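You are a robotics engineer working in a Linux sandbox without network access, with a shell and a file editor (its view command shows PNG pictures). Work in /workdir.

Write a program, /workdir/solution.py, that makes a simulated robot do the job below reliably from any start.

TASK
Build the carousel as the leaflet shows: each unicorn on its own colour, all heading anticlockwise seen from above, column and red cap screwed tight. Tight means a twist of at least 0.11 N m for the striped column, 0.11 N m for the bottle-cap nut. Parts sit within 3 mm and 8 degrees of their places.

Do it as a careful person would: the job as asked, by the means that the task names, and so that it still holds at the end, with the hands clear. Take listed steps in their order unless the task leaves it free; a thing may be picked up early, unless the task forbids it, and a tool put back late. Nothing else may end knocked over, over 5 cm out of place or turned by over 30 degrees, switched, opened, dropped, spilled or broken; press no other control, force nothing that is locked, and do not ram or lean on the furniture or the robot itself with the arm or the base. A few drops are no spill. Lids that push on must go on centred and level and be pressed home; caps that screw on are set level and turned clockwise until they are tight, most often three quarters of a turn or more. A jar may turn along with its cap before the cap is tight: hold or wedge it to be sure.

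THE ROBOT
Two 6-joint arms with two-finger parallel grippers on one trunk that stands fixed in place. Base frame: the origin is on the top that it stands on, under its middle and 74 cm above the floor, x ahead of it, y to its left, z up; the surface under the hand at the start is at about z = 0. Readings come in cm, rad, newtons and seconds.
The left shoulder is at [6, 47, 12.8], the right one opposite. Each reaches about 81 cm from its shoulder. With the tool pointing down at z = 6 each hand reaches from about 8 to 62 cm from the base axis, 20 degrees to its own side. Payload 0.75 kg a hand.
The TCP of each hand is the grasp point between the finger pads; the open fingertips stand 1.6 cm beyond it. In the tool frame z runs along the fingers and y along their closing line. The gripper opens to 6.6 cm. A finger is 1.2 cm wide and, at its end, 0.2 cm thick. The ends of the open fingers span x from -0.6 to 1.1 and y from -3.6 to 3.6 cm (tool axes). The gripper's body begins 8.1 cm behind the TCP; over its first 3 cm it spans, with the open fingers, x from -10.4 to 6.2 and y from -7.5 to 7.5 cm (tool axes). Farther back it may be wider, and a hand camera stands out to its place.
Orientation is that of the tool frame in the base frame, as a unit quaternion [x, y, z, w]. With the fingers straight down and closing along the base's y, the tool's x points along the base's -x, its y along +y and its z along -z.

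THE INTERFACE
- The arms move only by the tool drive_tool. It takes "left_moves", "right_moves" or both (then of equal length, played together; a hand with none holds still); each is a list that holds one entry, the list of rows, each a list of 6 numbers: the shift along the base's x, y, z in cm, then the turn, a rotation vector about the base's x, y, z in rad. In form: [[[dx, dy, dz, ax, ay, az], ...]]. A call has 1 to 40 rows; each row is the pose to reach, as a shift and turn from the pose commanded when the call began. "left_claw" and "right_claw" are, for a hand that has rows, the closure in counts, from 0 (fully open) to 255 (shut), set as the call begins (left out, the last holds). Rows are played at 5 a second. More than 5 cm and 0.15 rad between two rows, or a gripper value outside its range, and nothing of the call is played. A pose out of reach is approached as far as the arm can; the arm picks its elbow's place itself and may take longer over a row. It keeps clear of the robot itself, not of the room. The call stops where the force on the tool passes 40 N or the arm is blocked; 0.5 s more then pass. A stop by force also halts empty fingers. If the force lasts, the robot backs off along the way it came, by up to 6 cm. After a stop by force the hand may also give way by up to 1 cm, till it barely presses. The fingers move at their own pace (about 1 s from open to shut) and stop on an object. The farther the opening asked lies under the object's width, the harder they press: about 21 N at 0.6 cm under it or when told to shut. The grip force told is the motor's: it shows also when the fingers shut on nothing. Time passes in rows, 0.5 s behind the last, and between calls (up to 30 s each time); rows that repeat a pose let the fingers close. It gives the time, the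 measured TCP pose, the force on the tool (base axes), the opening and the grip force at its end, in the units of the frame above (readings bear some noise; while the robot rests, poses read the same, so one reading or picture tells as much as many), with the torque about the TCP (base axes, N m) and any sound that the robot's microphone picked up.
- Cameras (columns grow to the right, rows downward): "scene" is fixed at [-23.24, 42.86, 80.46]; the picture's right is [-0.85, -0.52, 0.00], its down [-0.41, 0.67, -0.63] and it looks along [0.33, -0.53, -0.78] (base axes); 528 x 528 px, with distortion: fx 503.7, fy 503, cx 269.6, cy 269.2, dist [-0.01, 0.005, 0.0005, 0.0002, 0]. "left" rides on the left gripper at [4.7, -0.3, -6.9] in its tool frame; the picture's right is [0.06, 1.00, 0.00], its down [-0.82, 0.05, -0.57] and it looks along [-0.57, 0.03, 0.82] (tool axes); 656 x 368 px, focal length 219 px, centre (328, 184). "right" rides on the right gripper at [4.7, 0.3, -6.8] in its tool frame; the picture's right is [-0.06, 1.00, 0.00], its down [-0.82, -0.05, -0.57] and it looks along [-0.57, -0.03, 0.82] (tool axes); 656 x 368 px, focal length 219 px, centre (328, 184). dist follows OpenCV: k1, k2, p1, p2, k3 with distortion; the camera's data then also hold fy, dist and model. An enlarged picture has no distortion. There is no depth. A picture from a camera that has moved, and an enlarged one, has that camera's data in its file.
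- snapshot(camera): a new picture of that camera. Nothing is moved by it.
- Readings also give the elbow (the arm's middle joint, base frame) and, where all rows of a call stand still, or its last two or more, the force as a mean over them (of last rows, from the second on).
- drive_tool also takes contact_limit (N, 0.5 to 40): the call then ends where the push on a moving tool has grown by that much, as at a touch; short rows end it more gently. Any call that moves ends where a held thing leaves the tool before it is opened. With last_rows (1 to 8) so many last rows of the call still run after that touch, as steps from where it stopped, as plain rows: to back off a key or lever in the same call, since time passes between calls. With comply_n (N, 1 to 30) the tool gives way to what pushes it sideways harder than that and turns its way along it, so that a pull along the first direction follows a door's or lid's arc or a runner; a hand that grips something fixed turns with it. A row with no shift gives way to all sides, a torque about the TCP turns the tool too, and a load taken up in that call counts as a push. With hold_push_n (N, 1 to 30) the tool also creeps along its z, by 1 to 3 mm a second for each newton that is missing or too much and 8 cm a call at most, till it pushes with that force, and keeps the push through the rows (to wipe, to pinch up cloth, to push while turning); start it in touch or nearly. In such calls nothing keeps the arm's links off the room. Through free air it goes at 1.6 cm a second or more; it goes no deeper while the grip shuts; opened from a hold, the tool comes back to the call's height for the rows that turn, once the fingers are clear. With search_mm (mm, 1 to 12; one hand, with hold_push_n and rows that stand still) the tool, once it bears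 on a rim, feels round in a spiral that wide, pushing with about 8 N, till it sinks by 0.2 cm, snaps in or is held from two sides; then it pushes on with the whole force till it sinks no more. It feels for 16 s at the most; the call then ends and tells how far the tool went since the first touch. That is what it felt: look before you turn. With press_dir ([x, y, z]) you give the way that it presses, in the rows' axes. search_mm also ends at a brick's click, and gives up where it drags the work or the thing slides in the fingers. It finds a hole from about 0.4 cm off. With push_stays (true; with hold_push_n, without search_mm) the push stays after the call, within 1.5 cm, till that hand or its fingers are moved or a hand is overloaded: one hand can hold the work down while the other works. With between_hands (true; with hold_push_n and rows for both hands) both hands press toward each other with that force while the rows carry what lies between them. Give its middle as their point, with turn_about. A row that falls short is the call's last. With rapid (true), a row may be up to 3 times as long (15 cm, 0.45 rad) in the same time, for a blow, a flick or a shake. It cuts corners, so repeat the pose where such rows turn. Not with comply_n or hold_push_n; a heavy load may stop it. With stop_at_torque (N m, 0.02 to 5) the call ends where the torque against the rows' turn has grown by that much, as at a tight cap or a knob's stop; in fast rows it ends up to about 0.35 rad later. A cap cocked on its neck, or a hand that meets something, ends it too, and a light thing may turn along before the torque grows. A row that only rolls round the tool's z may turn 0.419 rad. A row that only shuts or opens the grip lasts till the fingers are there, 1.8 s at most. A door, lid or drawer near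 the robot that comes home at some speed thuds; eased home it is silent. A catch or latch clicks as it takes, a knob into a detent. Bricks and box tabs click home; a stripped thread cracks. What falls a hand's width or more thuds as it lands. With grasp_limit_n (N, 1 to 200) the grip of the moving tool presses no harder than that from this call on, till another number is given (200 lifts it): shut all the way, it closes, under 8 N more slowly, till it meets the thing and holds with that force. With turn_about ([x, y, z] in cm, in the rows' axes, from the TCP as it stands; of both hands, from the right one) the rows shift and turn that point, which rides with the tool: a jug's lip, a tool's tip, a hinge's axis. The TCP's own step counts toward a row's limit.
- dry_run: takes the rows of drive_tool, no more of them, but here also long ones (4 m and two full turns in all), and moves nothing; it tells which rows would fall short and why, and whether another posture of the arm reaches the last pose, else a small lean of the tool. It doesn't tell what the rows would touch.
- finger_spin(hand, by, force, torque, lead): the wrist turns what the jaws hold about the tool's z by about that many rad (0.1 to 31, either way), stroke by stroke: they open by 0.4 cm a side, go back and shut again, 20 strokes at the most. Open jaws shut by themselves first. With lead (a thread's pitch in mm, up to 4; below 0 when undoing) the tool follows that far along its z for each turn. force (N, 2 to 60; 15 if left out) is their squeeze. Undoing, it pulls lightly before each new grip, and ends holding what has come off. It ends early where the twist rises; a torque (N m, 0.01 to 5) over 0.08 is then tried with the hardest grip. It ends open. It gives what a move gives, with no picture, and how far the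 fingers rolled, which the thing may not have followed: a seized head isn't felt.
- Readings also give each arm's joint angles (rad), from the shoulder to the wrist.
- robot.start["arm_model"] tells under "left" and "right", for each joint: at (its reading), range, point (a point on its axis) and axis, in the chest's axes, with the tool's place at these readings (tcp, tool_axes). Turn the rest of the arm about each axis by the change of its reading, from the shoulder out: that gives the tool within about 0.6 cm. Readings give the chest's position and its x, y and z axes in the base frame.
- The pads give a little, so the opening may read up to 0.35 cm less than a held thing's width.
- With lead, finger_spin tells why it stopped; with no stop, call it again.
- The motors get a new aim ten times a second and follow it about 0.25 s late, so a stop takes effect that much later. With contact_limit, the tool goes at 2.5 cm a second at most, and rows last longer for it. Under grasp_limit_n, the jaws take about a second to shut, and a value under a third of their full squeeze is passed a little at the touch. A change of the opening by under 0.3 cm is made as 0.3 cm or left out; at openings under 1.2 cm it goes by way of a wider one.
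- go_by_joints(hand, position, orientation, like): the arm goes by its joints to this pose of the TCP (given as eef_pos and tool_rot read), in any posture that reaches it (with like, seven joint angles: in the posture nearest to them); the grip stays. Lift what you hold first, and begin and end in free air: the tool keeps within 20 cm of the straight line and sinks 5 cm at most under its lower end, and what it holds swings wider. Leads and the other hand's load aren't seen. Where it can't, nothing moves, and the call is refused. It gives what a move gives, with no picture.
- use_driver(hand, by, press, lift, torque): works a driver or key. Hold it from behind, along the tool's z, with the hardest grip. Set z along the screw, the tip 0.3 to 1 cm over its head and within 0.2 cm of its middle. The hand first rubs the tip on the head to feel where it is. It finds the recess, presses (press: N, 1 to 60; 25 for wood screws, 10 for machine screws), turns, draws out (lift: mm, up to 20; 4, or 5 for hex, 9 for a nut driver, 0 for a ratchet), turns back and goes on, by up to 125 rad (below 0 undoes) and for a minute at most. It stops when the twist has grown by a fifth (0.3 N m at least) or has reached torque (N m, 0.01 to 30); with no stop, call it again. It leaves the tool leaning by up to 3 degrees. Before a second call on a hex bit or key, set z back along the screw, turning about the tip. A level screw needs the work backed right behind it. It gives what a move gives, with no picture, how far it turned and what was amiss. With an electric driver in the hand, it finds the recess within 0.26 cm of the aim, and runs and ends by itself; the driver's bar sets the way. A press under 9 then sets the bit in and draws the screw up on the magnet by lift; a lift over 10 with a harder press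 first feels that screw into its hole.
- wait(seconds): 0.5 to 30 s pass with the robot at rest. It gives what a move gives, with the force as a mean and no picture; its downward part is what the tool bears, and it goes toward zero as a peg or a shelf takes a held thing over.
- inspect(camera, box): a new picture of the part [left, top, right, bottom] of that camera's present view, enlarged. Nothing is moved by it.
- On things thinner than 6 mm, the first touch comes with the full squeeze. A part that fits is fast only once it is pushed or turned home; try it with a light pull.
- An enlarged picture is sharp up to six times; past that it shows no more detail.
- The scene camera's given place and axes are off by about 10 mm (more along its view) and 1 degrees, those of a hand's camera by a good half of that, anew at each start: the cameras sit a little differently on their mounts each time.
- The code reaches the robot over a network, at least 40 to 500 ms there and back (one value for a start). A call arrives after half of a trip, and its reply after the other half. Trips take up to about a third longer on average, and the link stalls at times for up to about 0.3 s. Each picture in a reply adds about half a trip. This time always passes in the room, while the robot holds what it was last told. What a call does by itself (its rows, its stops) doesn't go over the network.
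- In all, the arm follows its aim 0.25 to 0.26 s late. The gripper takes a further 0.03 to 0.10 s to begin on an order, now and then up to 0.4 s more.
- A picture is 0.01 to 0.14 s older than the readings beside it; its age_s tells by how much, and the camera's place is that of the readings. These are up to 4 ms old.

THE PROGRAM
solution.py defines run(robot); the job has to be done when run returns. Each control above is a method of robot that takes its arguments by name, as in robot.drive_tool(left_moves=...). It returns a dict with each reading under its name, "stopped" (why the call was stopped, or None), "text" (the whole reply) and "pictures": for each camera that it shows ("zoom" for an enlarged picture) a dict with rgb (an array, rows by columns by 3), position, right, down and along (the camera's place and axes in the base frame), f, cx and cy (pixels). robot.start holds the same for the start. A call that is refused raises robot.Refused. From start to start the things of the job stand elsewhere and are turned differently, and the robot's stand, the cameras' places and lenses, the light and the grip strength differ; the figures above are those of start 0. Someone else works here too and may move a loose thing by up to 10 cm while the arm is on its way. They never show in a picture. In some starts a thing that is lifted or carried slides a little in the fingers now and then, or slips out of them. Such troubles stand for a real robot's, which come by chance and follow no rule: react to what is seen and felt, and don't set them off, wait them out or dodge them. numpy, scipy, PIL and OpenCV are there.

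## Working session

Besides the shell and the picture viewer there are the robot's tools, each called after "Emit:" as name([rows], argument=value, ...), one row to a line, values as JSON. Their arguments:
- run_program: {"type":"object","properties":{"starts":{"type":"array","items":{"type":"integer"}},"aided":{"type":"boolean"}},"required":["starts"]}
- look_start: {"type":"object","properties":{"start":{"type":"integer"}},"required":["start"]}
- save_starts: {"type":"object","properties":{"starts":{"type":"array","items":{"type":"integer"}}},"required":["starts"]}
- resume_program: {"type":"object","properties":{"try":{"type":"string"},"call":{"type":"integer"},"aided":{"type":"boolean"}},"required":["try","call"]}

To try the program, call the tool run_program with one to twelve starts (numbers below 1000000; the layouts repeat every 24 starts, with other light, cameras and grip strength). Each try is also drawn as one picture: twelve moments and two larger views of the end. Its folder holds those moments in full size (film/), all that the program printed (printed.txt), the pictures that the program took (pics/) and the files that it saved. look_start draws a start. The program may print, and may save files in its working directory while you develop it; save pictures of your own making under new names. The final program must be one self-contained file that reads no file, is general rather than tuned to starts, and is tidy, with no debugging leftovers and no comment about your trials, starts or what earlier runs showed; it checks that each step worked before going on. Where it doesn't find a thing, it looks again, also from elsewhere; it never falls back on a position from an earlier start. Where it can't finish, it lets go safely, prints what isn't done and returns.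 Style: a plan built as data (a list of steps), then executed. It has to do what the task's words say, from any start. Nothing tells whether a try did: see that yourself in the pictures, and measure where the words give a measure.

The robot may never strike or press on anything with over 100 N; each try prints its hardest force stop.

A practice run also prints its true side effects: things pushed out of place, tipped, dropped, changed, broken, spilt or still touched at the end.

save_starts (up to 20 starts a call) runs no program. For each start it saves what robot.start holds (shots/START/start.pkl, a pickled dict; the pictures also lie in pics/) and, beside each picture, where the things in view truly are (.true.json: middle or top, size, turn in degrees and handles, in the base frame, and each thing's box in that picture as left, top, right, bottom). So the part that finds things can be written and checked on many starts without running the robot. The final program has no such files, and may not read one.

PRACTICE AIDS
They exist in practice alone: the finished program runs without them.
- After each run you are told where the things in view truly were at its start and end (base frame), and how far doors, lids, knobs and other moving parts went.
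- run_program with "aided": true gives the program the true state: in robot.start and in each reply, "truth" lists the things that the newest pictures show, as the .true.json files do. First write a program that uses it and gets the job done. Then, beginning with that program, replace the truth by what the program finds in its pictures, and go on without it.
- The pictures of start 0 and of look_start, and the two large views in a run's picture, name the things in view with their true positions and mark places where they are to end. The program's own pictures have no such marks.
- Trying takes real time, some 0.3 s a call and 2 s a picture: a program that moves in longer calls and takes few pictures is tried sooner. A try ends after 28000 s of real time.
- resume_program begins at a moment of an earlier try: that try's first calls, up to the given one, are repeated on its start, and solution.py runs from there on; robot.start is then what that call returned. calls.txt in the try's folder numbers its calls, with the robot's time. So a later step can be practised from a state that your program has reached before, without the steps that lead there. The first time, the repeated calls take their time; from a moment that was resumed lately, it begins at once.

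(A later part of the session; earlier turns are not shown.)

```bash
cd /workdir/s; cat d_arm.py
```

```text
# ---------------------------------------------------------------- the arms

JOINTS = [0, 1, 3, 4, 5, 6]
OPEN = 6.6
TIP = 1.6  # the fingertips, beyond the grasp point
ROLL = 2.8  # how far the wrist turns either way
LEAD = .125 / (2 * np.pi)  # the threads' way for each radian


def finger_outline(opening):
    """The edges of both fingers that the hand's camera sees, in the tool frame."""
    edges = []
    for sign in (-1, 1):
        near, far, root, back, heel = (np.array([x, sign * (y + opening / 2), z]) for x, y, z in (
            (.99, -.005, 1.61), (.031, -.018, 1.594), (-1.549, .426, -2.7), (.989, .193, 1.61), (1.557, 1.432, -1.2)))
        edges += [line(.9 * near + .1 * far, .1 * near + .9 * far, 14, (0, -sign, 0), 'black', 'lit', darker=1),
                  line(.97 * far + .03 * root, root, 40, (0, -sign, 0), 'black', 'lit', darker=1),
                  line(.97 * back + .03 * heel, heel, 40, (1, 0, 0), 'black', 'lit', darker=1)]
    return edges


def cover_fingers(view, opening):
    """Masks the fingers in a view from their own hand, given in the tool frame."""
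    corners = np.array([(.99, 0, 1.61), (.03, 0, 1.59), (-2.7, .75, -5.8), (-2.7, 20, -5.8), (1.8, 40, -2.3),
                        (1.8, 1.9, -2.3), (.99, .19, 1.61)]) + [0, opening / 2, 0]
    for sign in (-1, 1):
        uv = np.round(view.project(corners * [1, sign, 1])).clip(-30000, 30000).astype(np.int32)
        cv2.fillPoly(view.covered, [uv], 1)
        cv2.polylines(view.covered, [uv], True, 1, 5)


# The hand's convex pieces, each between two rectangles (x, x, y, y, z): finger, its root, rail, camera, motor, wrist.
HAND = np.array([((0, 1, 0, .2, TIP), (-2.7, 2.8, 0, 3.2, -6)), ((-2.7, 2.8, 0, 3.2, -6), (-2.7, 2.8, 0, 3.2, -8)),
                 ((-2.7, 2.7, -7.5, 7.5, -8.1), (-3.5, 3.5, -7.5, 7.5, -12)),
                 ((3.2, 6.2, -2.2, 2.2, -6.5), (3.2, 6.5, -2.2, 2.2, -11)),
                 ((-10.4, -3.5, -2.5, 2.5, -9), (-10.4, -3.5, -2.5, 2.5, -15)),
                 ((-3.5, 3.5, -3.5, 3.5, -12), (-3.5, 3.5, -3.5, 3.5, -23))])


def hand_pieces(opening):
    """Points that fill each piece of the hand."""
    pieces = [np.array([(x, y, z) for x0, x1, y0, y1, z in np.linspace(*piece, 4)
                        for x in (x0, (x0 + x1) / 2, x1) for y in (y0, (y0 + y1) / 2, y1)]) for piece in HAND]
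    return [(piece + [0, opening / 2, 0]) * [1, sign, 1] for piece in pieces[:2] for sign in (-1, 1)] + pieces[2:]


def hand_distance(X, opening):
    """How far points, given in the tool frame, lie from the hand."""
    x, y, z = X[:, 0], np.abs(X[:, 1]) - opening / 2 * (np.arange(len(HAND)) < 2)[:, None], X[:, 2]
    front, back = HAND.transpose(1, 2, 0)[..., None]
    x0, x1, y0, y1, z0 = front + (back - front) * ramp(z, front[4], back[4])
    return np.sqrt(((x - x.clip(x0, x1)) ** 2 + (y - y.clip(y0, y1)) ** 2 + (z - z0) ** 2).min(0))


class Arm:
    """One arm with its camera. Its poses are the true ones, as far as the flaws of its joints are known."""

    def __init__(self, robot, readings, side):
        self.robot, self.readings, self.side = robot, readings, side
        model = robot.start['arm_model'][side]
        chest = pose(readings['chest position'], np.transpose(readings['chest axes']))
        self.zero, self.limits = np.array(model['at'])[JOINTS], np.array(model['range'])[JOINTS]
        self.limits[3:5] = [-1.9, 1.9], [.3, self.limits[4, 1]]
        self.pivots = moved(chest, model['point'])[JOINTS]
        self.axes = unit(np.array(model['axis'])[JOINTS] @ chest[:3, :3].T)
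        self.home = chest @ pose(model['tcp'], Rotation.from_matrix(np.transpose(model['tool_axes'])).as_matrix())
        self.shoulder = self.pivots[1]
        self.flaws = np.zeros(12)  # each joint's offset, then its sag under load
        self.lens = View(robot.start['pictures'][side]).moved(inv(self.chain(self.q)[0]))  # in the tool frame
        self.sign = np.sign(self.shoulder[1])
        self.tint = np.ones(3, np.float32)  # the camera's colour cast
        self.aim, self.trim = self.q, np.zeros(6)  # the joints' command, and how far off it they were found to rest
        self.load, self.grip = None, None  # the part in the hand, and its pose in the tool frame

    def reading(self, name):
        return np.array(self.readings[f'{self.side}_{name}'])

    def call(self, control, **arguments):
        reply = getattr(self.robot, control)(**arguments)
        self.readings.update({key: value for key, value in reply.items() if key != 'pictures'})
        if self.load:
            self.load.T = self.tool @ self.grip
        return reply

    def chain(self, q):
        """The tool's pose and Jacobian of a flawless arm."""
        T, pivots, axes = np.eye(4), np.zeros((6, 3)), np.zeros((6, 3))
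        for i in range(6):
            pivots[i], axes[i] = moved(T, self.pivots[i]), T[:3, :3] @ self.axes[i]
            R = cv2.Rodrigues(axes[i] * (q[i] - self.zero[i]))[0]
            T = pose(pivots[i] - R @ pivots[i], R) @ T
        T = T @ self.home
        return T, np.r_[np.cross(axes, T[:3, 3] - pivots).T, axes.T]

    def bend(self, q):
        """By how much the joints stand off their readings."""
        T, J = self.chain(q)
        load = J.T @ np.r_[-UP, np.cross(T[:3, :3] @ [-1, 0, -12], -UP)] / 40
        return self.flaws[:6] + self.flaws[6:] * load

    def tool_at(self, q):
        return self.chain(q + self.bend(q))[0]

    @property
    def q(self):
        q = self.reading('joint angles')[JOINTS]
        T, J = self.chain(q)
        return q + np.linalg.lstsq(J[:3], self.reading('eef_pos') - T[:3, 3], rcond=.05)[0]

    @property
    def tool(self):
        return self.tool_at(self.q)

    @property
    def opening(self):
        return float(self.reading('opening'))

    def solve(self, T, near=None):
        """The joint readings that put the tool at T, or None if it is out of reach."""
        wrist = moved(T, [0, 0, -norm(self.home[:3, 3] - self.pivots[4])]) - self.shoulder
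        if norm(wrist) > norm(self.pivots[2] - self.shoulder) + norm(self.pivots[4] - self.pivots[2]) - .4:
            return None
        if near is None:
            was = self.pivots[4] - self.shoulder
            swing = wrap(np.arctan2(wrist[1], wrist[0]) - np.arctan2(was[1], was[0])) * self.axes[0, 2]
            q = np.array([self.zero[0] + swing, norm(wrist) / 30 - 1.5, 3.6 - norm(wrist) / 22, 0, 1.5, 0])
            q[5] = rotvec(inv(self.chain(q)[0]) @ T)[2] * np.sign(self.axes[5] @ self.home[:3, 2])
        else:
            q = near + self.bend(near)
        weights = np.repeat([1, 20], 3)
        for _ in range(40):
            there, J = self.chain(q)
            miss, J = gap_to(there, T) * weights, J * weights[:, None]
            if norm(miss) < .003:
                q = q - self.bend(q - self.bend(q))
                q = wrap(q) if near is None else q
                return q if (q > self.limits[:, 0] + .03).all() and (q < self.limits[:, 1] - .03).all() else None
            step = np.linalg.solve(J.T @ J + .3 * np.eye(6), J.T @ miss)
            q += step * min(1, .4 / np.abs(step).max())
        return None

    def ease(self, q):
        """A mark for a posture: 0 for a comfortable one, less for one that is stretched or twisted."""
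        return -float(3 * ramp(q[2], .7, .2) + ramp(abs(q[5]), .5, 3) + ramp(abs(q[3]), .5, 1.8) + 2 * ramp(q[4], .7, .3))

    def straight(self, q, T, pace=1.):
        """Joint readings along the straight way from q to T, or None."""
        start, path = self.tool_at(q), []
        gap = gap_to(start, T)
        n = int(max(norm(gap[:3]) / pace, norm(gap[3:]) / .1)) + 1
        for i in range(n):
            q = self.solve(between(start, T, (i + 1) / n), q)
            if q is None:
                return None
            path.append(q)
        return path

    def swing(self, a, b):
        """Joint readings along the way by the joints from a to b."""
        poses = [self.chain(q)[0] for q in np.linspace(a, b, 9)]
        gaps = np.array([gap_to(A, B) for A, B in zip(poses, poses[1:])])
        n = int(8 * max(norm(gaps[:, :3]).max() / 3.5, norm(gaps[:, 3:]).max() / .115)) + 1
        return list(np.linspace(a, b, n + 1)[1:])

    def droop(self, q):
        """By how much the joints rest off their command, and the half width of their friction."""
        sag = np.array([0, .0155 + .016 * q[1], .0065, 0, 0, 0])
        return sag + self.trim, np.array([.003, .006 + .6 * sag[1], .007, .003, .005, .004])

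    def anchor(self):
        """Gives the arm a known command that leaves it where it is."""
        self.aim = self.q - self.droop(self.q)[0]
        T = self.chain(self.aim)[0]
        try:
            self.call('go_by_joints', hand=self.side, position=T[:3, 3].tolist(), like=self.reading('joint angles').tolist(),
                      orientation=Rotation.from_matrix(T[:3, :3]).as_quat().tolist())
        except self.robot.Refused:
            pass

    def command(self, aims, opening=None, **options):
        """Plays a list of joint commands. Tells why it was stopped, if it was."""
        if opening is not None:
            options[f'{self.side}_claw'] = int(round(255 * (1 - min(opening, OPEN) / OPEN)))
        for first in range(0, len(aims), 24):
            start, batch = self.chain(self.aim)[0], aims[first:first + 24]
            rows = [gap_to(start, self.chain(aim)[0]).tolist() for aim in batch]
            stopped, self.aim = self.call('drive_tool', **{f'{self.side}_moves': [rows]}, **options)['stopped'], batch[-1]
            if stopped:
                self.anchor()
                return stopped

    def play(self, path, **options):
        """Moves along a list of joint readings, with the joints' sag and friction made up for."""
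        path = [self.q, *path, path[-1]]
        steps = np.diff(path[:-1], axis=0)
        aims = []
        for q, step in zip(path, [steps[0], *steps, steps[-1]]):
            sag, friction = self.droop(q)
            aims.append(q - sag + .9 * friction * np.clip(step / (.2 * np.abs(step[:5]).max() + .0003), -1, 1))
        return self.command(aims + [path[-1] - sag], **options)

    def way_to(self, T, pace=1.):
        path = self.straight(self.q, T, pace)
        if path is None:
            raise Trouble(f'the {self.side} hand cannot reach that far')
        return path

    def slide(self, T, pace=1., **options):
        return self.play(self.way_to(T, pace), **options)

    def settle(self, T, within=.12, rise=1.):
        """Comes down to T through free air, again and again until it rests near enough."""
        path = self.way_to(T)
        for _ in range(5):
            if self.play(path):
                raise Trouble(f'the {self.side} hand met something')
            self.trim += .7 * (self.q - path[-1])
            if norm(gap_to(self.tool, T) * [1, 1, .5, 5, 5, 2]) < within:
                break
            top = self.straight(path[-1], raised(T, rise), 2) or path
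            aside = np.maximum(.012 - np.abs(top[-1] - path[-1]), 0) * np.sign(self.q - path[-1])
            path = [path[-1] + share * (top[-1] - path[-1] + aside) for share in (.5, 1, .75, .5, .25, 0)]

    def set_opening(self, opening, **options):
        self.command([self.aim] * (6 if abs(opening - self.opening) > 2.5 else 4), opening, **options)

    def roll(self, to):
        """Turns the last joint alone to this reading."""
        turn = (to - self.aim[5]) * np.eye(6)[5]
        self.command(list(np.linspace(self.aim, self.aim + turn, int(norm(turn) / .4) + 2)[1:]))

    def circling(self, axis, turns, push):
        """Leans down by push (cm), and gives the commands that then turn the hand clockwise about an upright axis."""
        path, start = [self.q], raised(self.tool, -push)
        for turn in turns:
            path.append(self.solve(pose(axis - turn * LEAD * UP, -turn * UP) @ pose(-axis) @ start, path[-1]))
            if path[-1] is None:
                raise Trouble(f'the {self.side} hand cannot turn that far')
        sag, friction = self.droop(path[0])
        aims = np.array(path) - sag + friction * np.sign(path[1] - path[0]) * [0, 1, 1, 0, 0, 0]
        self.command([aims[:2].mean(0), aims[1]])
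        return list(aims[2:])

    def relax(self):
        self.command([self.q - self.droop(self.q)[0]] * 2)

    def spin(self, axis, push):
        """Turns as far as the wrist goes. Tells whether the twist rose before that."""
        angle = self.q[5] + ROLL
        stopped = self.command(self.circling(axis, np.linspace(0, angle, int(angle / .14) + 2), push), stop_at_torque=.1)
        self.relax()
        return bool(stopped)

    def wring(self, axis, push, wanted):
        """Turns on in small steps until the wrist bears the twist wanted. Gives the most that it bore twice running."""
        twists = [0]
        for aim in self.circling(axis, np.arange(0, 1.2, .05), push):
            self.command([aim] * 2)
            twists.append(-self.reading('wrist_torque') @ self.tool[:3, 2])
            if min(twists[-2:]) > wanted:
                break
        self.relax()
        return np.minimum(twists[1:], twists[:-1]).max()

    def aimed(self, point, yaw, elevation, distance, off=20):
        """The tool pose from which the camera looks down at a point, off degrees beside the fingers' direction."""
        T, slope = hand_pose((0, 0, 0), yaw, 90 - elevation - off), np.radians(elevation)
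        eye = point - distance * (bearing(yaw) * np.cos(slope) - UP * np.sin(slope))
        return shifted(T, eye - moved(T, self.lens.T[:3, 3]))

    def heading(self, point):
        """The yaw of the way from the shoulder to a point."""
        return np.degrees(np.arctan2(point[1] - self.shoulder[1], point[0] - self.shoulder[0]))

    def body(self):
        """Points on the hand and the forearm."""
        tool = self.tool
        forearm = np.linspace(moved(tool, [0, 0, -20]), self.reading('elbow'), 10)
        return np.concatenate([moved(tool, piece) for piece in hand_pieces(self.opening)]
                              + [forearm + 3 * way for way in np.r_[np.eye(3), -np.eye(3)]])

    def picture(self, box=None):
        """A picture whose camera pose is given in the tool frame, as mounted by design."""
        if box is None:
            view = View(self.call('snapshot', camera=self.side)['pictures'][self.side])
        else:
            view = View(self.call('inspect', camera=self.side, box=[int(round(b)) for b in box])['pictures']['zoom'])
        return view.moved(inv(self.chain(self.q)[0]))

    def find_mount(self):
        """Works out from the fingers' outlines how the camera really sits on the hand."""
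        self.set_opening(OPEN)
        self.lens = self.picture()
        middle = self.lens.project([0, 0, 0])
        shots = [(self.lens, self.opening)]
        for opening in (4.5, 2.5):
            self.set_opening(opening)
            shots.append((self.picture(np.r_[middle - [131, 74], middle + [131, 74]]), self.opening))
        fits = [Fit([self.lens], lambda eye: finger_outline(shots[0][1]), pose((x, y, z)), (.5, .01))
                for x in (-.7, 0, .7) for y in (-.7, 0, .7) for z in (-.4, .4)]
        best = max(fits, key=lambda fit: fit.support)
        x = np.r_[best.T[:3, 3], rotvec(best.T)]
        for reach in (4, 2):
            finds = [find_edges(view, finger_outline(opening), pose(x[:3], x[3:]), reach)[0] for view, opening in shots]

            def misses(x):
                return np.concatenate([x / np.repeat([.45, .01], 3)] + [
                    ((uv - view.project(moved(pose(x[:3], x[3:]), X))) * normal).sum(1) / .4
                    for (view, _), (X, uv, normal, _) in zip(shots, finds)])
            x = least_squares(misses, x, loss='soft_l1').x
        self.lens = self.lens.moved(inv(pose(x[:3], x[3:])))
        return best.share

    def look(self, at=None):
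        """A view in the base frame with the fingers masked, enlarged to the points given."""
        tool, box = self.tool, None
        if at is not None:
            size = np.array(self.lens.covered.shape[::-1])
            uv = self.lens.project(moved(inv(tool), at)).clip(0, size)
            span = np.maximum(uv.max(0) - uv.min(0), size / 5)
            span = size * (span / size).max()
            corner = ((uv.max(0) + uv.min(0) - span) / 2).clip(0, size - span)
            box = np.r_[corner, corner + span] if span[0] < .9 * size[0] else None
        view = self.picture(box)
        view.T, view.image = self.lens.T, view.image / self.tint
        cover_fingers(view, self.opening)
        view.arm, view.q = self, self.q
        return view.moved(tool)
```

```bash
cd /workdir/s; cat e_cell.py f_job.py
```

```text
# ---------------------------------------------------------------- the table and the ways about it

BOARD = .6  # the top of the boards that the parts lie on


class Cell:
    """Both arms, and what is known of the parts on the table."""

    def __init__(self, robot):
        readings = dict(robot.start)
        self.arms = [Arm(robot, readings, side) for side in ('left', 'right')]
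        self.base, self.deck, self.canopy, self.column = Base(), Deck(), Canopy(), Column()
        self.unicorns, self.cap, self.spacer = [Unicorn(colour) for colour in COLOURS], Cap(), Spacer()
        self.parts = [self.base, self.deck, self.canopy, self.column, *self.unicorns, self.cap, self.spacer]
        self.fixtures = [Trunk()]
        self.fixtures[0].T = pose()
        self.built = [self.base]

    def other(self, arm):
        return self.arms[arm is self.arms[0]]

    def known(self, *but):
        return [part for part in self.parts + self.fixtures if part.T is not None and part not in but]

    def gauge(self, arm, opening=None, skip=(), floor=True):
        """A function that tells how far the hand and its load keep from all else at a tool pose."""
        opening = arm.opening if opening is None else opening
        cloud = np.concatenate([moved(part.T, part.skin) for part in self.known(arm.load, *skip)] + [self.other(arm).body()])
        own = np.concatenate(hand_pieces(opening) + ([moved(arm.grip, arm.load.skin)] if arm.load else []))
        ground = -9 if not floor else BOARD + (12.4 if self.column.T is None else 1.5)

        def room(T):
            near, X = moved(inv(T), cloud[norm(cloud - moved(T, [0, 0, -7])) < 20]), moved(T, own)
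            leaflet = np.maximum(30 + X[:, 2] / 3 - X[:, 0], X[:, 2] - 27.5).min()
            gaps = [4, X[:, 2].min() - ground, leaflet if leaflet > 1 else np.exp((leaflet - 1) / 6)]
            if len(near):
                gaps.append(hand_distance(near, opening).min())
                gaps += [arm.load.distance(moved(inv(arm.grip), near)).min()] if arm.load else []
            return min(gaps)
        return room

    def rest_pose(self, arm):
        return hand_pose((19, 28 * arm.sign, 24), -70 * arm.sign)

    def travel(self, arm, T):
        """Takes the hand to T by a way that keeps clear of everything."""
        start, goal, room = arm.q, arm.solve(T), self.gauge(arm)
        if goal is None:
            raise Trouble(f'the {arm.side} hand cannot reach that far')
        ends = [(arm.tool, start), (T, goal)]
        lifts = [[(rise, arm.solve(shifted(end, rise * way), q)) for rise in (0, 4, 8, 13)
                  for way in [UP, unit(arm.shoulder * [1, 1, 0] - end[:3, 3] * [1, 1, 0]) + .5 * UP][:1 + (rise > 0)]]
                 for end, q in ends]
        routes = [(a + b + extra, [start, p, *via, q, goal]) for a, p in lifts[0] for b, q in lifts[1]
                  if p is not None and q is not None for extra, via in ((0, []), (15, [arm.solve(self.rest_pose(arm))]))]
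        at_ends, best = [(end[:3, 3], room(end)) for end, _ in ends], (.3, None)
        for _, stops in sorted(routes, key=lambda route: route[0]):
            path, worst = [q for a, b in zip(stops, stops[1:]) if norm(a - b) > .01 for q in arm.swing(a, b)] or [goal], 9
            for q in path:
                there = arm.tool_at(q)
                wanted = min(2.5, *(.8 * gap + .25 * norm(there[:3, 3] - end) for end, gap in at_ends))
                worst = min(worst, (room(there) + .01) / (max(wanted, 0) + .01))
                if worst < best[0]:
                    break
            best = max(best, (worst, path), key=lambda choice: choice[0])
            if worst >= 1:
                break
        if best[1] is None:
            raise Trouble(f'there is no free way for the {arm.side} hand')
        arm.trim *= 0
        if arm.play(best[1]) or norm(gap_to(arm.tool, T)[:3]) > 3.5:
            raise Trouble(f'the {arm.side} hand was held up on its way')

    def rest(self, arm):
        if norm(gap_to(arm.tool, self.rest_pose(arm))) > 3:
            self.travel(arm, self.rest_pose(arm))

    def free(self, arm, poses, gap=1.5):
        """Those of the tool poses that the hand can take."""
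        room = self.gauge(arm)
        return (T for T in poses if room(T) > gap and arm.solve(T) is not None)

    # ------------------------------------------------------------ seeing

    def look(self, arm, at=None):
        """A view with the other hand masked as well."""
        view, other = arm.look(at), self.other(arm)
        for piece in hand_pieces(other.opening):
            view.cover(moved(other.tool, piece))
        return view

    def outline(self, parts, T):
        """The outline of these parts in the frame T, without what other parts hide, as a function of the eye."""
        bodies = [(part, inv(T) @ part.T) for part in self.known()]

        def outline(eye):
            edges = []
            for part, local in bodies:
                if part in parts:
                    own = merged([edge.moved(local) for edge in part.outline(moved(inv(local), eye))])
                    X = np.concatenate([edge.X for edge in own])
                    hidden = np.any([other.hides(moved(inv(L), X), moved(inv(L), eye), .04)
                                     for other, L in bodies if other is not part], axis=0)
                    for edge, gone in zip(own, np.split(hidden, np.cumsum([len(edge.X) for edge in own]))):
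                        edge.shown &= ~gone
                    edges += own
            return edges
        return outline

    def put(self, part, T):
        """Notes a part's new pose. What is built moves as one."""
        if part in self.built and part.T is not None:
            move = T @ inv(part.T)
            for other in self.built:
                other.T = move @ other.T
        part.T = T

    def search(self, views, part, low, high):
        """The best pose of a part between two corners of the table, and how well the views bear it out."""
        built = part in self.built
        others = [other for other in self.known(part, *self.built * built) if other.size > 13]
        best, was, level = (0, 0, None), part.T, part.level if built else BOARD - .1
        for score, guess in candidates(views, part, (*low, level), (*high, level), others):
            self.put(part, guess)
            outline = self.outline([part], guess)
            near = [view for view in views if view.sees(view.project(part.frame(0))).mean() > .4]
            if near and score > .5 * best[1]:
                starts = [guess @ yawed(turn) for turn in ((-12, 0, 12) if len(part.turns) > 1 else (0,))]
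                T = max((Fit(near, outline, start, (.7, part.slack), .7) for start in starts), key=lambda fit: fit.merit).T
                fits = [Fit([view], outline, T, (.2, .02), .3) for view in near]
                share = sum(fit.support for fit in fits) / (sum(fit.sought for fit in fits) + 10)
                best = max(best, (share, score, T), key=lambda found: found[0] ** 2 * found[1])
        self.put(part, was)
        return best

    def find_again(self, arm, part):
        """Looks for a part around where it was, from more and more sides."""
        views, middle = [], part.place
        for turn, elevation in ((0, 62), (60, 60), (-60, 60), (180, 80)):
            views += self.views_of(arm, middle, 12 + part.size / 2, [(arm.heading(middle) + turn, elevation, 32)])
            share, _, T = self.search(views, part, middle[:2] - 12, middle[:2] + 12)
            if share > .5:
                return self.put(part, T)
        raise Trouble(f'the {part.name} is nowhere to be seen')

    def locate(self, arm):
        """Finds the carousel, which may have been pushed or turned."""
        self.rest(self.other(arm))
        self.find_again(arm, [part for part in self.built if part.size > 13][-1])

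    def find_base(self, view):
        """The fit of the base in a view whose pose may be well off, or None."""
        guesses = [T for _, T in candidates([view], self.base, (8, -16, 0), (32, 16, 0), most=2)]
        fits = [Fit([view], self.base.outline, shifted(T, way), (2, (.08, .08, .001)), 1.5)
                for T in guesses for way in (0 * UP, 1.5 * UP, -1.5 * UP)]
        return max((fit for fit in fits if fit.share > .6), key=lambda fit: fit.merit, default=None)

    def calibrate(self):
        """Finds the base, and each arm's flaws from how the base's look changes with the posture."""
        sightings = []
        for arm in self.arms:
            arm.anchor()
            self.rest(arm)
        for arm in self.arms:
            arm.find_mount()
            arm.set_opening(OPEN)
            for turn, elevation, distance in ((0, 60, 28), (0, 45, 38), (50, 58, 24), (0, 82, 21), (-55, 60, 24), (-130, 88, 24),
                                              (110, 80, 26), (0, 55, 26)):
                middle = 2 * UP + (self.base.place if sightings else [19, 0, 0])
                poses = [arm.aimed(middle, arm.heading(middle) + arm.sign * turn, elevation, distance + more) for more in (0, 4, 8)]
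                for T in self.free(arm, poses):
                    self.travel(arm, T)
                    view = self.look(arm, self.base.frame(3) if sightings else None)
                    fit = self.find_base(view)
                    if fit:
                        sightings.append((arm, view.q, inv(arm.tool_at(view.q)) @ fit.T))
                        self.adjust(sightings)
                        table = view.project(moved(fit.T, rings(60, (9.3, 0), (10, 0))))
                        table = view.image[view.pixels(table)][view.sees(table)]
                        arm.tint *= np.median(table / (table.mean(1, keepdims=True) + 1e-3), axis=0) ** .7
                    break
            self.rest(arm)
        return sightings

    def adjust(self, sightings):
        """Sets the flaws with which all sightings show one base flat on the table. Gives how far off each one is."""
        def misses(x):
            for arm, flaws in zip(self.arms, x[:24].reshape(2, 12)):
                arm.flaws = flaws
            seen = [arm.tool_at(q) @ T for arm, q, T in sightings]
            return np.concatenate([np.r_[(T[:3, 3] - [*x[24:], 0]) / .1, T[:2, 2] / .005] for T in seen] + [x[:24] / .03])
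        arm, q, T = sightings[-1]
        x = least_squares(misses, np.r_[self.arms[0].flaws, self.arms[1].flaws, moved(arm.tool_at(q), T[:3, 3])[:2]],
                          x_scale=np.repeat([.03, 1], [24, 2]), ftol=1e-3, loss='soft_l1', f_scale=1.5).x
        self.base.T = pose([*x[24:], 0])
        return norm(misses(x)[:-24].reshape(-1, 5))

    def views_of(self, arm, middle, radius, ways):
        """Views of a patch of the table from these directions: yaw, elevation and distance."""
        views = []
        for yaw, elevation, distance in ways:
            poses = [arm.aimed(np.r_[middle[:2], 3], yaw, elevation + steeper, distance + more, 20)
                     for more in (0, 4, 8) for steeper in (0, 12)]
            for T in self.free(arm, poses):
                self.travel(arm, T)
                views.append(self.look(arm, np.r_[middle[:2], 3] + ring(8) * radius))
                break
        return views

    def survey(self):
        """Finds the loose parts."""
        sides = []
        for arm in self.arms:
            sides.append([view for x, y, yaw, elevation in ((12, 22, -90, 68), (10, 25, -175, 60), (12, 26, 90, 75), (18, 24, -5, 60))
                          for view in self.views_of(arm, (x, y * arm.sign), 18, [(yaw * arm.sign, elevation, 33)])])
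            self.rest(arm)
        for part in self.parts[1:]:
            found = [(*self.search(views, part, (-8, 24 * arm.sign - 20), (40, 24 * arm.sign + 20)), arm, views)
                     for arm, views in zip(self.arms, sides)]
            share, score, part.T, arm, views = max(found, key=lambda f: f[0] ** 2 * f[1])
            if share < .35 and part.T is not None:
                views += self.views_of(arm, part.place, 8, [(arm.heading(part.place) + turn, 55, 24) for turn in (-70, 0, 70)])
                share, score, part.T = self.search(views, part, part.place[:2] - 10, part.place[:2] + 10)
            if share < .3:
                raise Trouble(f'the {part.name} is nowhere to be seen')


# ---------------------------------------------------------------- taking and placing

TIGHT = .11  # N m


class Job(Cell):
    """The moves that build the carousel."""

    def seat(self, part):
        """Where the part belongs."""
        if part in self.unicorns:
            return self.deck.T @ self.deck.slot(part.colour)
        return self.base.T @ pose(part.level * UP)

    def entry(self, part):
        """How far above its seat the part begins to engage."""
        if part in self.unicorns:
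            return SLOT_TOP - .4
        return (7.6 if part.level < 7.6 else self.column.level + 12.4) - part.level

    def settings(self, arm, part, grip):
        """The part's poses at its seat that the hand can serve with this grip, each with a mark for how well."""
        held, arm.load, arm.grip = (arm.load, arm.grip), part, grip
        room = self.gauge(arm, part.width + 1.2, [self.base, self.spacer, self.deck][:2 + (part is not self.spacer)], False)
        arm.load, arm.grip = held
        seat, marks = self.seat(part), []
        for T in [seat] if part in self.unicorns else [seat @ yawed(yaw) for yaw in range(0, 360, 15)]:
            tool = T @ inv(grip)
            q = arm.solve(raised(tool, self.entry(part) + 1.5))
            if q is not None and arm.solve(tool, q) is not None:
                marks.append((arm.ease(q) + min(self.hand_room(arm, tool, part.width + 1.2, part), 2), T))
        return sorted(marks, key=lambda mark: -mark[0])

    def hand_room(self, arm, T, opening, part):
        held, arm.load = arm.load, None
        room = self.gauge(arm, opening, [part], False)(T)
        arm.load = held
        return room

    def choose_grasp(self, arm, part):
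        """The best tool pose for taking the part, in the part's frame."""
        room, best = self.gauge(arm, part.width + 1.6, [part], False), (-9, None)
        setting = {}
        for grasp in part.grasps():
            T = part.T @ grasp
            gap = min(room(T), room(raised(T, 3)))
            q = arm.solve(T) if gap > .15 and min(gap, 1.5) > best[0] - 2 else None
            if q is not None:
                key = tuple(np.round(grasp[2, :3], 2)) + (round(yaw_of(grasp @ pose(turn=(0, np.pi, 0)))),) * (part in self.unicorns)
                if key not in setting:
                    setting[key] = max([mark for mark, _ in self.settings(arm, part, inv(grasp))], default=-9)
                mark = 2 * min(gap, 1.5) + arm.ease(q) + setting[key] - tilt_of(T @ pose(turn=(0, np.pi, 0))) / 60
                best = max(best, (mark, grasp), key=lambda choice: choice[0])
        if best[1] is None:
            raise Trouble(f'the {arm.side} hand cannot get at the {part.name}')
        return best[1]

    def refit(self, arm, part, reach=.7):
        """Looks at a part that should be near where it is believed to be. Tells whether it is."""
        view = self.look(arm, part.frame(reach + .5))
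        fit = Fit([view], self.outline([part], part.T), part.T, ((reach, reach, .25), part.slack), reach)
        if fit.share > .5 and fit.support > 12:
            part.T = fit.T
            return True
        return False

    def close(self, arm, part):
        """Shuts the fingers on the part."""
        arm.set_opening(0)
        if abs(arm.opening + .1 - part.width) > .35:
            raise Trouble(f'the fingers missed the {part.name}')
        arm.load, arm.grip = part, inv(arm.tool) @ part.T
        arm.grip[1, 3] = 0
        part.T = arm.tool @ arm.grip

    def pick(self, arm, part):
        grasp = self.choose_grasp(arm, part)
        arm.set_opening(OPEN)
        top = max(part.skin[:, 2].max() - grasp[2, 3] + TIP, 2.5)
        lookouts = [raised(part.T @ grasp @ pose((0, aside, 0)), top + more) for more in (2, 5) for aside in part.asides]
        self.travel(arm, next(self.free(arm, lookouts, 1), lookouts[0]))
        if not self.refit(arm, part):
            raise Trouble(f'the {part.name} is not where it was')
        arm.set_opening(part.width + 1.6)
        arm.slide(raised(part.T @ grasp, top + 1), 1.5)
        arm.settle(raised(part.T @ grasp, 2), .15)
        if not self.refit(arm, part, .4):
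            raise Trouble(f'the {part.name} is not where it was')
        arm.settle(part.T @ grasp, .15)
        self.close(arm, part)
        arm.slide(raised(arm.tool, 2.5), .5)
        self.check_load(arm)
        arm.slide(raised(arm.tool, 3), 1.5)

    def check_load(self, arm):
        """Sees with the hand's own camera how its load sits in the fingers."""
        part, fits, pad = arm.load, [], pose((.35, 0, 1))
        view = self.look(arm, part.frame(1)).moved(inv(arm.tool))
        for angle in np.radians([0, -8, 8, -18, 18, -30, 30]):
            guess = pad @ pose(turn=(0, angle, 0)) @ inv(pad) @ arm.grip
            fits.append(Fit([view], self.outline([part], part.T), guess, (.3, (.06, .06, part.slack[2] / 5)), .6))
            if fits[0].share > .7:
                break
        best = max(fits, key=lambda fit: fit.merit)
        if best.share < .4:
            raise Trouble(f'the {part.name} is not in the hand as it should be')
        arm.grip = best.T
        part.T = arm.tool @ arm.grip

    def watch(self, arm, points, across, elevations):
        """Puts a hand where its camera sees these points, looking as nearly along the line across as it can."""
        middle, choices = points.mean(0), []
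        for yaw in arm.heading(middle) + np.arange(-105, 106, 15):
            for elevation in elevations:
                for distance in (19, 23, 27):
                    poses = [arm.aimed(middle, yaw, elevation, distance, off) for off in (15, 30, 42)]
                    eye = moved(poses[0], arm.lens.T[:3, 3])
                    hidden = np.any([part.hides(moved(inv(part.T), points), moved(inv(part.T), eye), .12)
                                     for part in self.known()], axis=0).mean()
                    mark = min(abs(bearing(yaw) @ across), .9) - 3 * hidden - distance / 50 - abs(elevation - elevations[0]) / 100
                    choices += [(mark - k / 20, T) for k, T in enumerate(poses)]
        for T in self.free(arm, (T for _, T in sorted(choices, key=lambda choice: -choice[0])), 3):
            return self.travel(arm, T)
        raise Trouble(f'the {arm.side} hand finds no place to watch from')

    def register(self, view, parts, at):
        """The move that takes these parts of the carousel to where the view shows them, or None."""
        slack = (.5, (.012, .012, .03 if self.deck in parts else .001))
        fit = Fit([view], self.outline(parts, at), at, slack, .7)
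        return fit.T @ inv(at) if fit.share > .5 and fit.support > 20 else None

    def measure(self, arm, watcher, marks):
        """Sees with both hands how the held part stands to the marks, which are parts of the carousel."""
        part = arm.load
        scene = np.concatenate([mark.frame(.3) for mark in marks] + [part.frame(.5)])
        at, views = raised(self.seat(part), self.entry(part)), []
        if part.size < 13 or part is self.column:
            view = self.look(arm, scene)
            move = self.register(view, marks, at)
            if move is not None:
                self.put(self.base, move @ self.base.T)
                at = move @ at
                views.append(view.moved(inv(arm.tool)))
        view = self.look(watcher, scene)
        move = self.register(view, marks, at)
        if move is None:
            raise Trouble('the carousel is not where it was')
        views.append(view.moved(inv(arm.tool) @ inv(move)))
        part.T = arm.tool @ arm.grip
        fit = Fit(views, self.outline([part], part.T), arm.grip, (.4, (.05, .05, part.slack[2] / 5)), .7)
        if fit.share < .4:
            raise Trouble(f'the {part.name} is not in the hand as it should be')
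        arm.grip = fit.T
        part.T = arm.tool @ arm.grip

    def line_up(self, arm, watcher, marks, turn):
        """Brings the held part close and straight above its seat."""
        part = arm.load
        for _ in range(5):
            self.measure(arm, watcher, marks)
            goal = raised(self.seat(part) @ turn, self.entry(part) + .6)
            miss = gap_to(part.T, goal)
            arm.settle(goal @ inv(arm.grip), .1)
            if norm(miss[:2]) < .25 and norm(miss[3:5]) < .03 and abs(miss[2]) < .5:
                return
        raise Trouble(f'the {part.name} cannot be lined up')

    def bring(self, arm, part, marks):
        """Carries the held part over its seat, and the other hand to where it can watch. Gives the part's turn there."""
        watcher = self.other(arm)
        self.rest(watcher)
        settings = self.settings(arm, part, arm.grip)
        if not settings:
            raise Trouble(f'the {arm.side} hand cannot bring the {part.name} to its place')
        turn = inv(self.seat(part)) @ settings[0][1]
        hover = raised(settings[0][1], self.entry(part) + 1.5)
        self.travel(arm, hover @ inv(arm.grip))
        self.check_load(arm)
        arm.settle(raised(hover, -.5) @ inv(arm.grip), .3)
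        points = moved(hover, np.outer([-1.6, -1, -.5, 0] if part.size < 13 else [-5.5, -5], UP))
        self.watch(watcher, points, arm.tool[:3, 1], (22, 14, 30))
        return turn

    def height(self, part):
        """How far the part is above its seat."""
        return part.place[2] - self.seat(part)[2, 3]

    def insert(self, arm, marks, turn):
        """Lowers the held part onto its stud or into its slot. If it lands on the rim, it is lifted and lined up anew."""
        part, watcher = arm.load, self.other(arm)
        entry = self.entry(part)
        for _ in range(6):
            self.line_up(arm, watcher, marks, turn)
            seat = self.seat(part) @ turn
            arm.slide(raised(seat, entry - .8) @ inv(arm.grip), .25)
            if self.height(part) < entry - .35:
                if not part.thread:
                    arm.slide(raised(seat, -.1) @ inv(arm.grip), .35, contact_limit=14)
                return
            arm.slide(raised(seat, entry + 1) @ inv(arm.grip), .5)
        raise Trouble(f'the {part.name} does not go on')

    def release(self, arm):
        part = arm.load
        arm.load = None
        arm.set_opening(part.width + 1.6)
        arm.slide(raised(arm.tool, 3.5), 1)

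    def regrip(self, arm, part):
        """Takes a part that sits on its thread anew, with the wrist turned back."""
        arm.load = None
        arm.set_opening(part.width + 1.6)
        arm.roll(ROLL)
        if not self.refit(arm, part, .8):
            raise Trouble(f'the {part.name} is not on its thread')
        part.T = pose(moved(part.T, part.hold[2] * UP) - part.hold[2] * UP)
        arm.settle(part.T @ part.grasp(yaw_of(arm.tool @ hand_pose((0, 0, 0), 0))), .15)
        self.close(arm, part)
        self.put(self.base, pose(part.place * [1, 1, 0]) @ yawed(yaw_of(self.base.T)))

    def screw(self, arm, part):
        """Screws a part down, stroke by stroke, and tightens it."""
        push = .2
        for _ in range(14):
            seated = arm.spin(part.place * [1, 1, 0], push)
            self.regrip(arm, part)
            if seated:
                if arm.wring(part.place * [1, 1, 0], push + .15, TIGHT + .09) > TIGHT + .07:
                    return
                push += .15
        raise Trouble(f'the {part.name} does not get tight')
```

```bash
cd /workdir/s; cat dev.py exp5.py exp6.py exp9.py mk.sh res.sh; cat ../w/f1.py; cat ../w/v.py
```

```text
# ================================================================ development only
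import pickle, time, traceback, sys
SHOTS = []
_look = Arm.look
def _look2(self, at=None):
    v = _look(self, at)
    f = sys._getframe(2).f_code.co_name
    SHOTS.append(dict(rgb=v.image.clip(0,255).astype(np.uint8), f=v.focal, c=v.centre, T=v.T, lens=self.lens.T, q=v.q, side=self.side, opening=self.opening,
                      covered=np.packbits(v.covered), tag=f, truth=self.readings.get('truth'), time=self.readings['time'], flaws=self.flaws.copy(),
                      tool=self.tool, parts={p.name: p.T for p in CELL[0].parts} if CELL else None))
    v.n = len(SHOTS) - 1
    return v
Arm.look = _look2
CELL = []
_look3 = Cell.look
def _look4(self, arm, at=None):
    v = _look3(self, arm, at)
    SHOTS[-1].update(covered=np.packbits(v.covered), tag=sys._getframe(1).f_code.co_name)
    return v
Cell.look = _look4
_init = Cell.__init__
def _init2(self, robot):
    _init(self, robot); CELL[:] = [self]
Cell.__init__ = _init2
def save(robot, **more):
    pickle.dump(dict(shots=SHOTS, start={k: v for k, v in robot.start.items() if k != 'pictures'}, **more), open('shots.pkl', 'wb'))
def r2(x, n=2):
    return np.round(np.asarray(x, float), n).tolist()
def show(T):
    return f'{r2(T[:3,3])} yaw {yaw_of(T):.1f} tilt {r2(np.degrees(T[:2,2]),1)}'
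def showgap(g):
    return f'{r2(g[:3])} {r2(np.degrees(g[3:]),1)}'
def now():
    return CELL[0].arms[0].readings['time']
def trace(cls, name, after=None):
    inner = getattr(cls, name)
    def outer(self, *a, **k):
        r = inner(self, *a, **k)
        print(f'{now():.0f} {name}', after(self, r, *a, **k) if after else '')
        return r
    setattr(cls, name, outer)
_fit = Fit.__init__
FITS = []
def _fit2(self, views, outline, guess, *a, **k):
    _fit(self, views, outline, guess, *a, **k)
    FITS.append(f'[#{",".join(str(getattr(v, "n", "")) for v in views)} sh {self.share:.2f} sup {self.support:.0f} d {showgap(gap_to(guess, self.T))}]')
Fit.__init__ = _fit2
def lastfits(n):
    return ' '.join(FITS[-n:])
def force(a):
    return f"F {r2(a.reading('wrist_force'), 1)} M {r2(a.reading('wrist_torque'))} open {a.opening}"
def tru(name):
    for s in SHOTS[::-1]:
        for x in s['truth'] or []:
            if name in x['name']:
                return x
trace(Job, 'refit', lambda s, r, arm, part, *a: f'{part.name} {r} {lastfits(1)}')
trace(Job, 'register', lambda s, r, *a: lastfits(1))
trace(Job, 'measure', lambda s, r, arm, *a: f'{lastfits(1)} off {showgap(gap_to(s.seat(arm.load), arm.load.T))}')
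trace(Job, 'pick', lambda s, r, arm, part: f'{part.name} grip {r2(arm.grip[:3, 3])} {r2(arm.grip[:3, 2])} {force(arm)}')
trace(Job, 'watch', lambda s, r, arm, *a: f'{r2(arm.tool[:3, 3], 1)} {r2(arm.tool[:3, 2])}')
def state(c):
    return dict(parts={p.name: p.T for p in c.parts}, built=[p.name for p in c.built], fixtures=[f.T for f in c.fixtures],
                arms=[dict(flaws=a.flaws, lens=a.lens.T, focal=a.lens.focal, tint=a.tint, load=a.load and a.load.name, grip=a.grip, aim=a.aim, trim=a.trim) for a in c.arms])
CALLS = [0]
_call = Arm.call
def _call2(self, control, **k):
    CALLS[0] += 1
    return _call(self, control, **k)
Arm.call = _call2
STATES = {}
def mark(c, label):
    STATES[CALLS[0]] = pickle.loads(pickle.dumps(state(c)))
    print(f'== {label}: call {CALLS[0]} t {now():.0f}')
trace(Job, 'check_load', lambda s, r, arm: f'{lastfits(1)} part {show(arm.load.T)} true {truly(arm.load)}')
TN = {'spacer': 'spacer', 'cap': 'nut', 'deck': 'carousel deck', 'canopy': 'striped canopy', 'column': 'column', 'base': 'carousel base'}
def truly(part):
    x = tru(TN.get(part.name) or part.colour + ' carousel')
    return x and (x['centre'], x['yaw'], x['tilt'])
def resumed(robot):
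    """a job with the state that RES holds"""
    import base64
    start, st, n = pickle.loads(base64.b64decode(RES))
    class R:
        def __getattr__(s, k): return getattr(robot, k)
    r = R(); r.__dict__['start'] = dict(start, **{k: v for k, v in robot.start.items() if k not in ('pictures', 'arm_model')})
    r.start['pictures'] = {h: dict(rgb=np.zeros((368, 656, 3), np.uint8), f=219, cx=328, cy=184, position=[0, 0, 0], right=[1, 0, 0], down=[0, 1, 0], along=[0, 0, 1]) for h in ('left', 'right')}
    c = Job(r); by = {p.name: p for p in c.parts}
    for k, T in st['parts'].items(): by[k].T = T
    c.built = [by[k] for k in st['built']]
    for a, d in zip(c.arms, st['arms']):
        a.flaws, a.lens.T, a.tint, a.load, a.grip = d['flaws'], d['lens'], d['tint'], d['load'] and by[d['load']], d['grip']
        a.lens.focal, a.aim, a.trim = d['focal'], d['aim'], d['trim']
    CALLS[0] = n
    return c, r
_settle = Arm.settle
def _settle2(self, T, *a, **k):
    n = CALLS[0]; r = _settle(self, T, *a, **k)
    print(f'{now():.0f} settle n{CALLS[0] - n} {showgap(gap_to(T, self.tool))}')
    return r
Arm.settle = _settle2
trace(Job, 'insert', lambda s, r, arm, *a: f'{showgap(gap_to(s.seat(arm.load), arm.load.T))} {force(arm)}')
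trace(Arm, 'wring', lambda s, r, *a: r2(r))
trace(Arm, 'spin', lambda s, r, *a: f'{r} {r2(s.q[5])}')
trace(Cell, 'search', lambda s, r, views, part, *a: f'{part.name} {len(views)} {r2(r[:2])} {show(r[2]) if r[2] is not None else None}' if part.T is not None or r[0] > .25 else '')
def run(robot):
    c = Job(robot)
    try:
        S = c.calibrate()
        print('n', len(S), 'miss', r2(c.adjust(S), 1), 'base', r2(c.base.place), [r2(a.tint) for a in c.arms])
        c.survey()
        mark(c, 'survey')
        for part in (c.spacer, c.deck, c.column):
            arm = c.arms[int(part.place[1] < 0)]
            c.pick(arm, part)
            mark(c, 'picked')
            marks = [c.base] + [c.deck] * (part is c.column)
            turn = c.bring(arm, part, marks)
            c.insert(arm, marks, turn)
            mark(c, 'inserted')
            if part is c.column:
                break
            seat = c.seat(part) @ turn
            c.release(arm)
            part.T = seat
            c.built.append(part)
            c.refit(c.other(arm), part); print('true', truly(part), truly(c.base), show(c.base.T))
            part.T = seat
            c.rest(arm)
            mark(c, 'placed')
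    except Exception:
        traceback.print_exc()
    save(robot, states=STATES)
def run(robot):
    c, robot = resumed(robot)
    try:
        arm, w, part = c.arms[0], c.arms[1], c.column
        c.screw(arm, part)
        c.release(arm)
        arm.slide(raised(arm.tool, 4), 1.5)
        part.T = c.seat(part); c.built.append(part)
        c.locate(w)
        print(truly(part), truly(c.deck), truly(c.base), show(c.deck.T))
        c.rest(w)
        mark(c, 'screwed')
        for u in c.unicorns:
            print(u.name, show(u.T), 'seat', show(c.seat(u)))
            for g in u.grasps():
                T = u.T @ g; room = c.gauge(arm, u.width + 1.6, [u], False)
                st = c.settings(arm, u, inv(g))
                print('   ', r2(g[:3, 2]), r2(g[:3, 0]), r2(min(room(T), room(raised(T, 3)))), arm.solve(T) is not None, r2([m for m, _ in st]))
    except Exception:
        traceback.print_exc()
    save(robot, states=STATES)
def local(c, part):
    d = inv(c.seat(part)) @ part.T
    return f'{r2(d[:3, 3] * 10, 1)} {r2(np.degrees(rotvec(d)), 1)}'
def run(robot):
    c, robot = resumed(robot)
    try:
        arm, w = c.arms
        part = c.unicorns[0]
        part.grasps = lambda: [part.grasp(0, 27)]
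        c.pick(arm, part)
        marks = [c.deck]
        turn = c.bring(arm, part, marks)
        c.line_up(arm, w, marks, turn)
        c.measure(arm, w, marks); print('hover', local(c, part))
        mark(c, 'hover')
        for k in range(4):
            seat = c.seat(part)
            arm.slide(raised(seat, c.entry(part) - .35) @ inv(arm.grip), .2)
            print('read', local(c, part), force(arm))
            c.measure(arm, w, marks); print('seen', local(c, part))
            if c.height(part) < c.entry(part) - .15:
                break
            arm.settle(raised(seat, c.entry(part) + .5) @ inv(arm.grip), .08)
    except Exception:
        traceback.print_exc()
    save(robot, states=STATES)
#!/bin/sh
cd /workdir/s; cat [a-z]_*.py "$@" > ../solution.py; python3 -m py_compile ../solution.py
#!/bin/sh
# res.sh RUN CALL exp.py
cd /workdir/s; python3 - "$1" "$2" <<'PY'
import pickle,sys,base64
D=pickle.load(open(f'/workdir/runs/{sys.argv[1]}/shots.pkl','rb')); n=int(sys.argv[2])
open('res.py','w').write('RES = %r\n'%base64.b64encode(pickle.dumps((D['start'],D['states'][n],n))))
PY
./mk.sh dev.py res.py $3
exec(open('/workdir/w/lb.py').read())
import json,time
class R:
    def __init__(s,k): s.start=pickle.load(open(f'/workdir/shots/{k}/start.pkl','rb'))
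def layout(k):
    c=Job(R(k)); L={}
    for f in glob.glob(f'/workdir/shots/{k}/**/*.true.json',recursive=True):
        D=json.load(open(f))
        for x in (D if isinstance(D,list) else D.get('things',D)): L[x['name']]=x
    L=list(L.values())
    for p in c.parts:
        try: p.T=true_pose(L,p)[0]
        except IndexError: p.T=None
    for a in c.arms:
        q=a.solve(c.rest_pose(a)); j=np.zeros(7); j[JOINTS]=q
        a.readings[a.side+'_joint angles']=j; a.readings[a.side+'_eef_pos']=a.chain(q)[0][:3,3]; a.readings[a.side+'_elbow']=a.shoulder+[0,0,30]
    return c
if __name__=='__main__':
  for k in map(int,sys.argv[1:]):
    c=layout(k)
    if any(u.T is None for u in c.unicorns): print(k,'missing'); continue
    arm=c.arms[int(c.unicorns[0].place[1]<0)]
    if k==0: print(arm.limits)
    c.column.T=c.seat(c.column); c.spacer.T=c.seat(c.spacer); c.deck.T=c.seat(c.deck)
    P=[(y,p) for y in (0,180) for p in (-35,-27,-20,20,27,35)]
    print(k,'base',r2(c.base.place[:2]),'dist',r2(norm((c.base.place-arm.shoulder)[:2]),1), 'heading',round(arm.heading(c.base.place)))
    for u in c.unicorns:
        room=c.gauge(arm,u.width+1.6,[u],False)
        print('  pick %-7s'%u.colour,r2(u.place[:2],0),round(yaw_of(u.T)),' '.join('%4.1f'%min(room(u.T@u.grasp(*g)),room(raised(u.T@u.grasp(*g),3))) if arm.solve(u.T@u.grasp(*g)) is not None else '   -' for g in P))
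    u=c.unicorns[0]; was=u.T
    for d in range(0,360,30):
        c.deck.T=c.base.T@yawed(d+arm.heading(c.base.place)-yaw_of(c.base.T),c.deck.level*UP)
        for v in c.unicorns: v.T=c.seat(v)
        room=c.gauge(arm,u.width+1.2,[u],False); out=[]
        for g in P:
            T=u.T@u.grasp(*g); q=arm.solve(raised(T,2.7))
            out.append('        -' if q is None or arm.solve(T,q) is None else '%4.1f/%4.2f'%(room(T),q[2]))
        print('  slot at %3d'%d,' '.join(out))
exec(open('/workdir/w/lb.py').read())
# v.py run scale cols idx[:names] ...
D=load(sys.argv[1]); ims=[]; L=[]
for a in sys.argv[4:]:
    i,_,n=a.partition(':')
    if n: im,t=overlay(D,int(i),n.split(','),mask=False)
    else: im,t=D['shots'][int(i)]['rgb'],i
    ims.append(im); L.append(t)
sheet(ims,'a.png',int(sys.argv[3]),float(sys.argv[2]),L)
```

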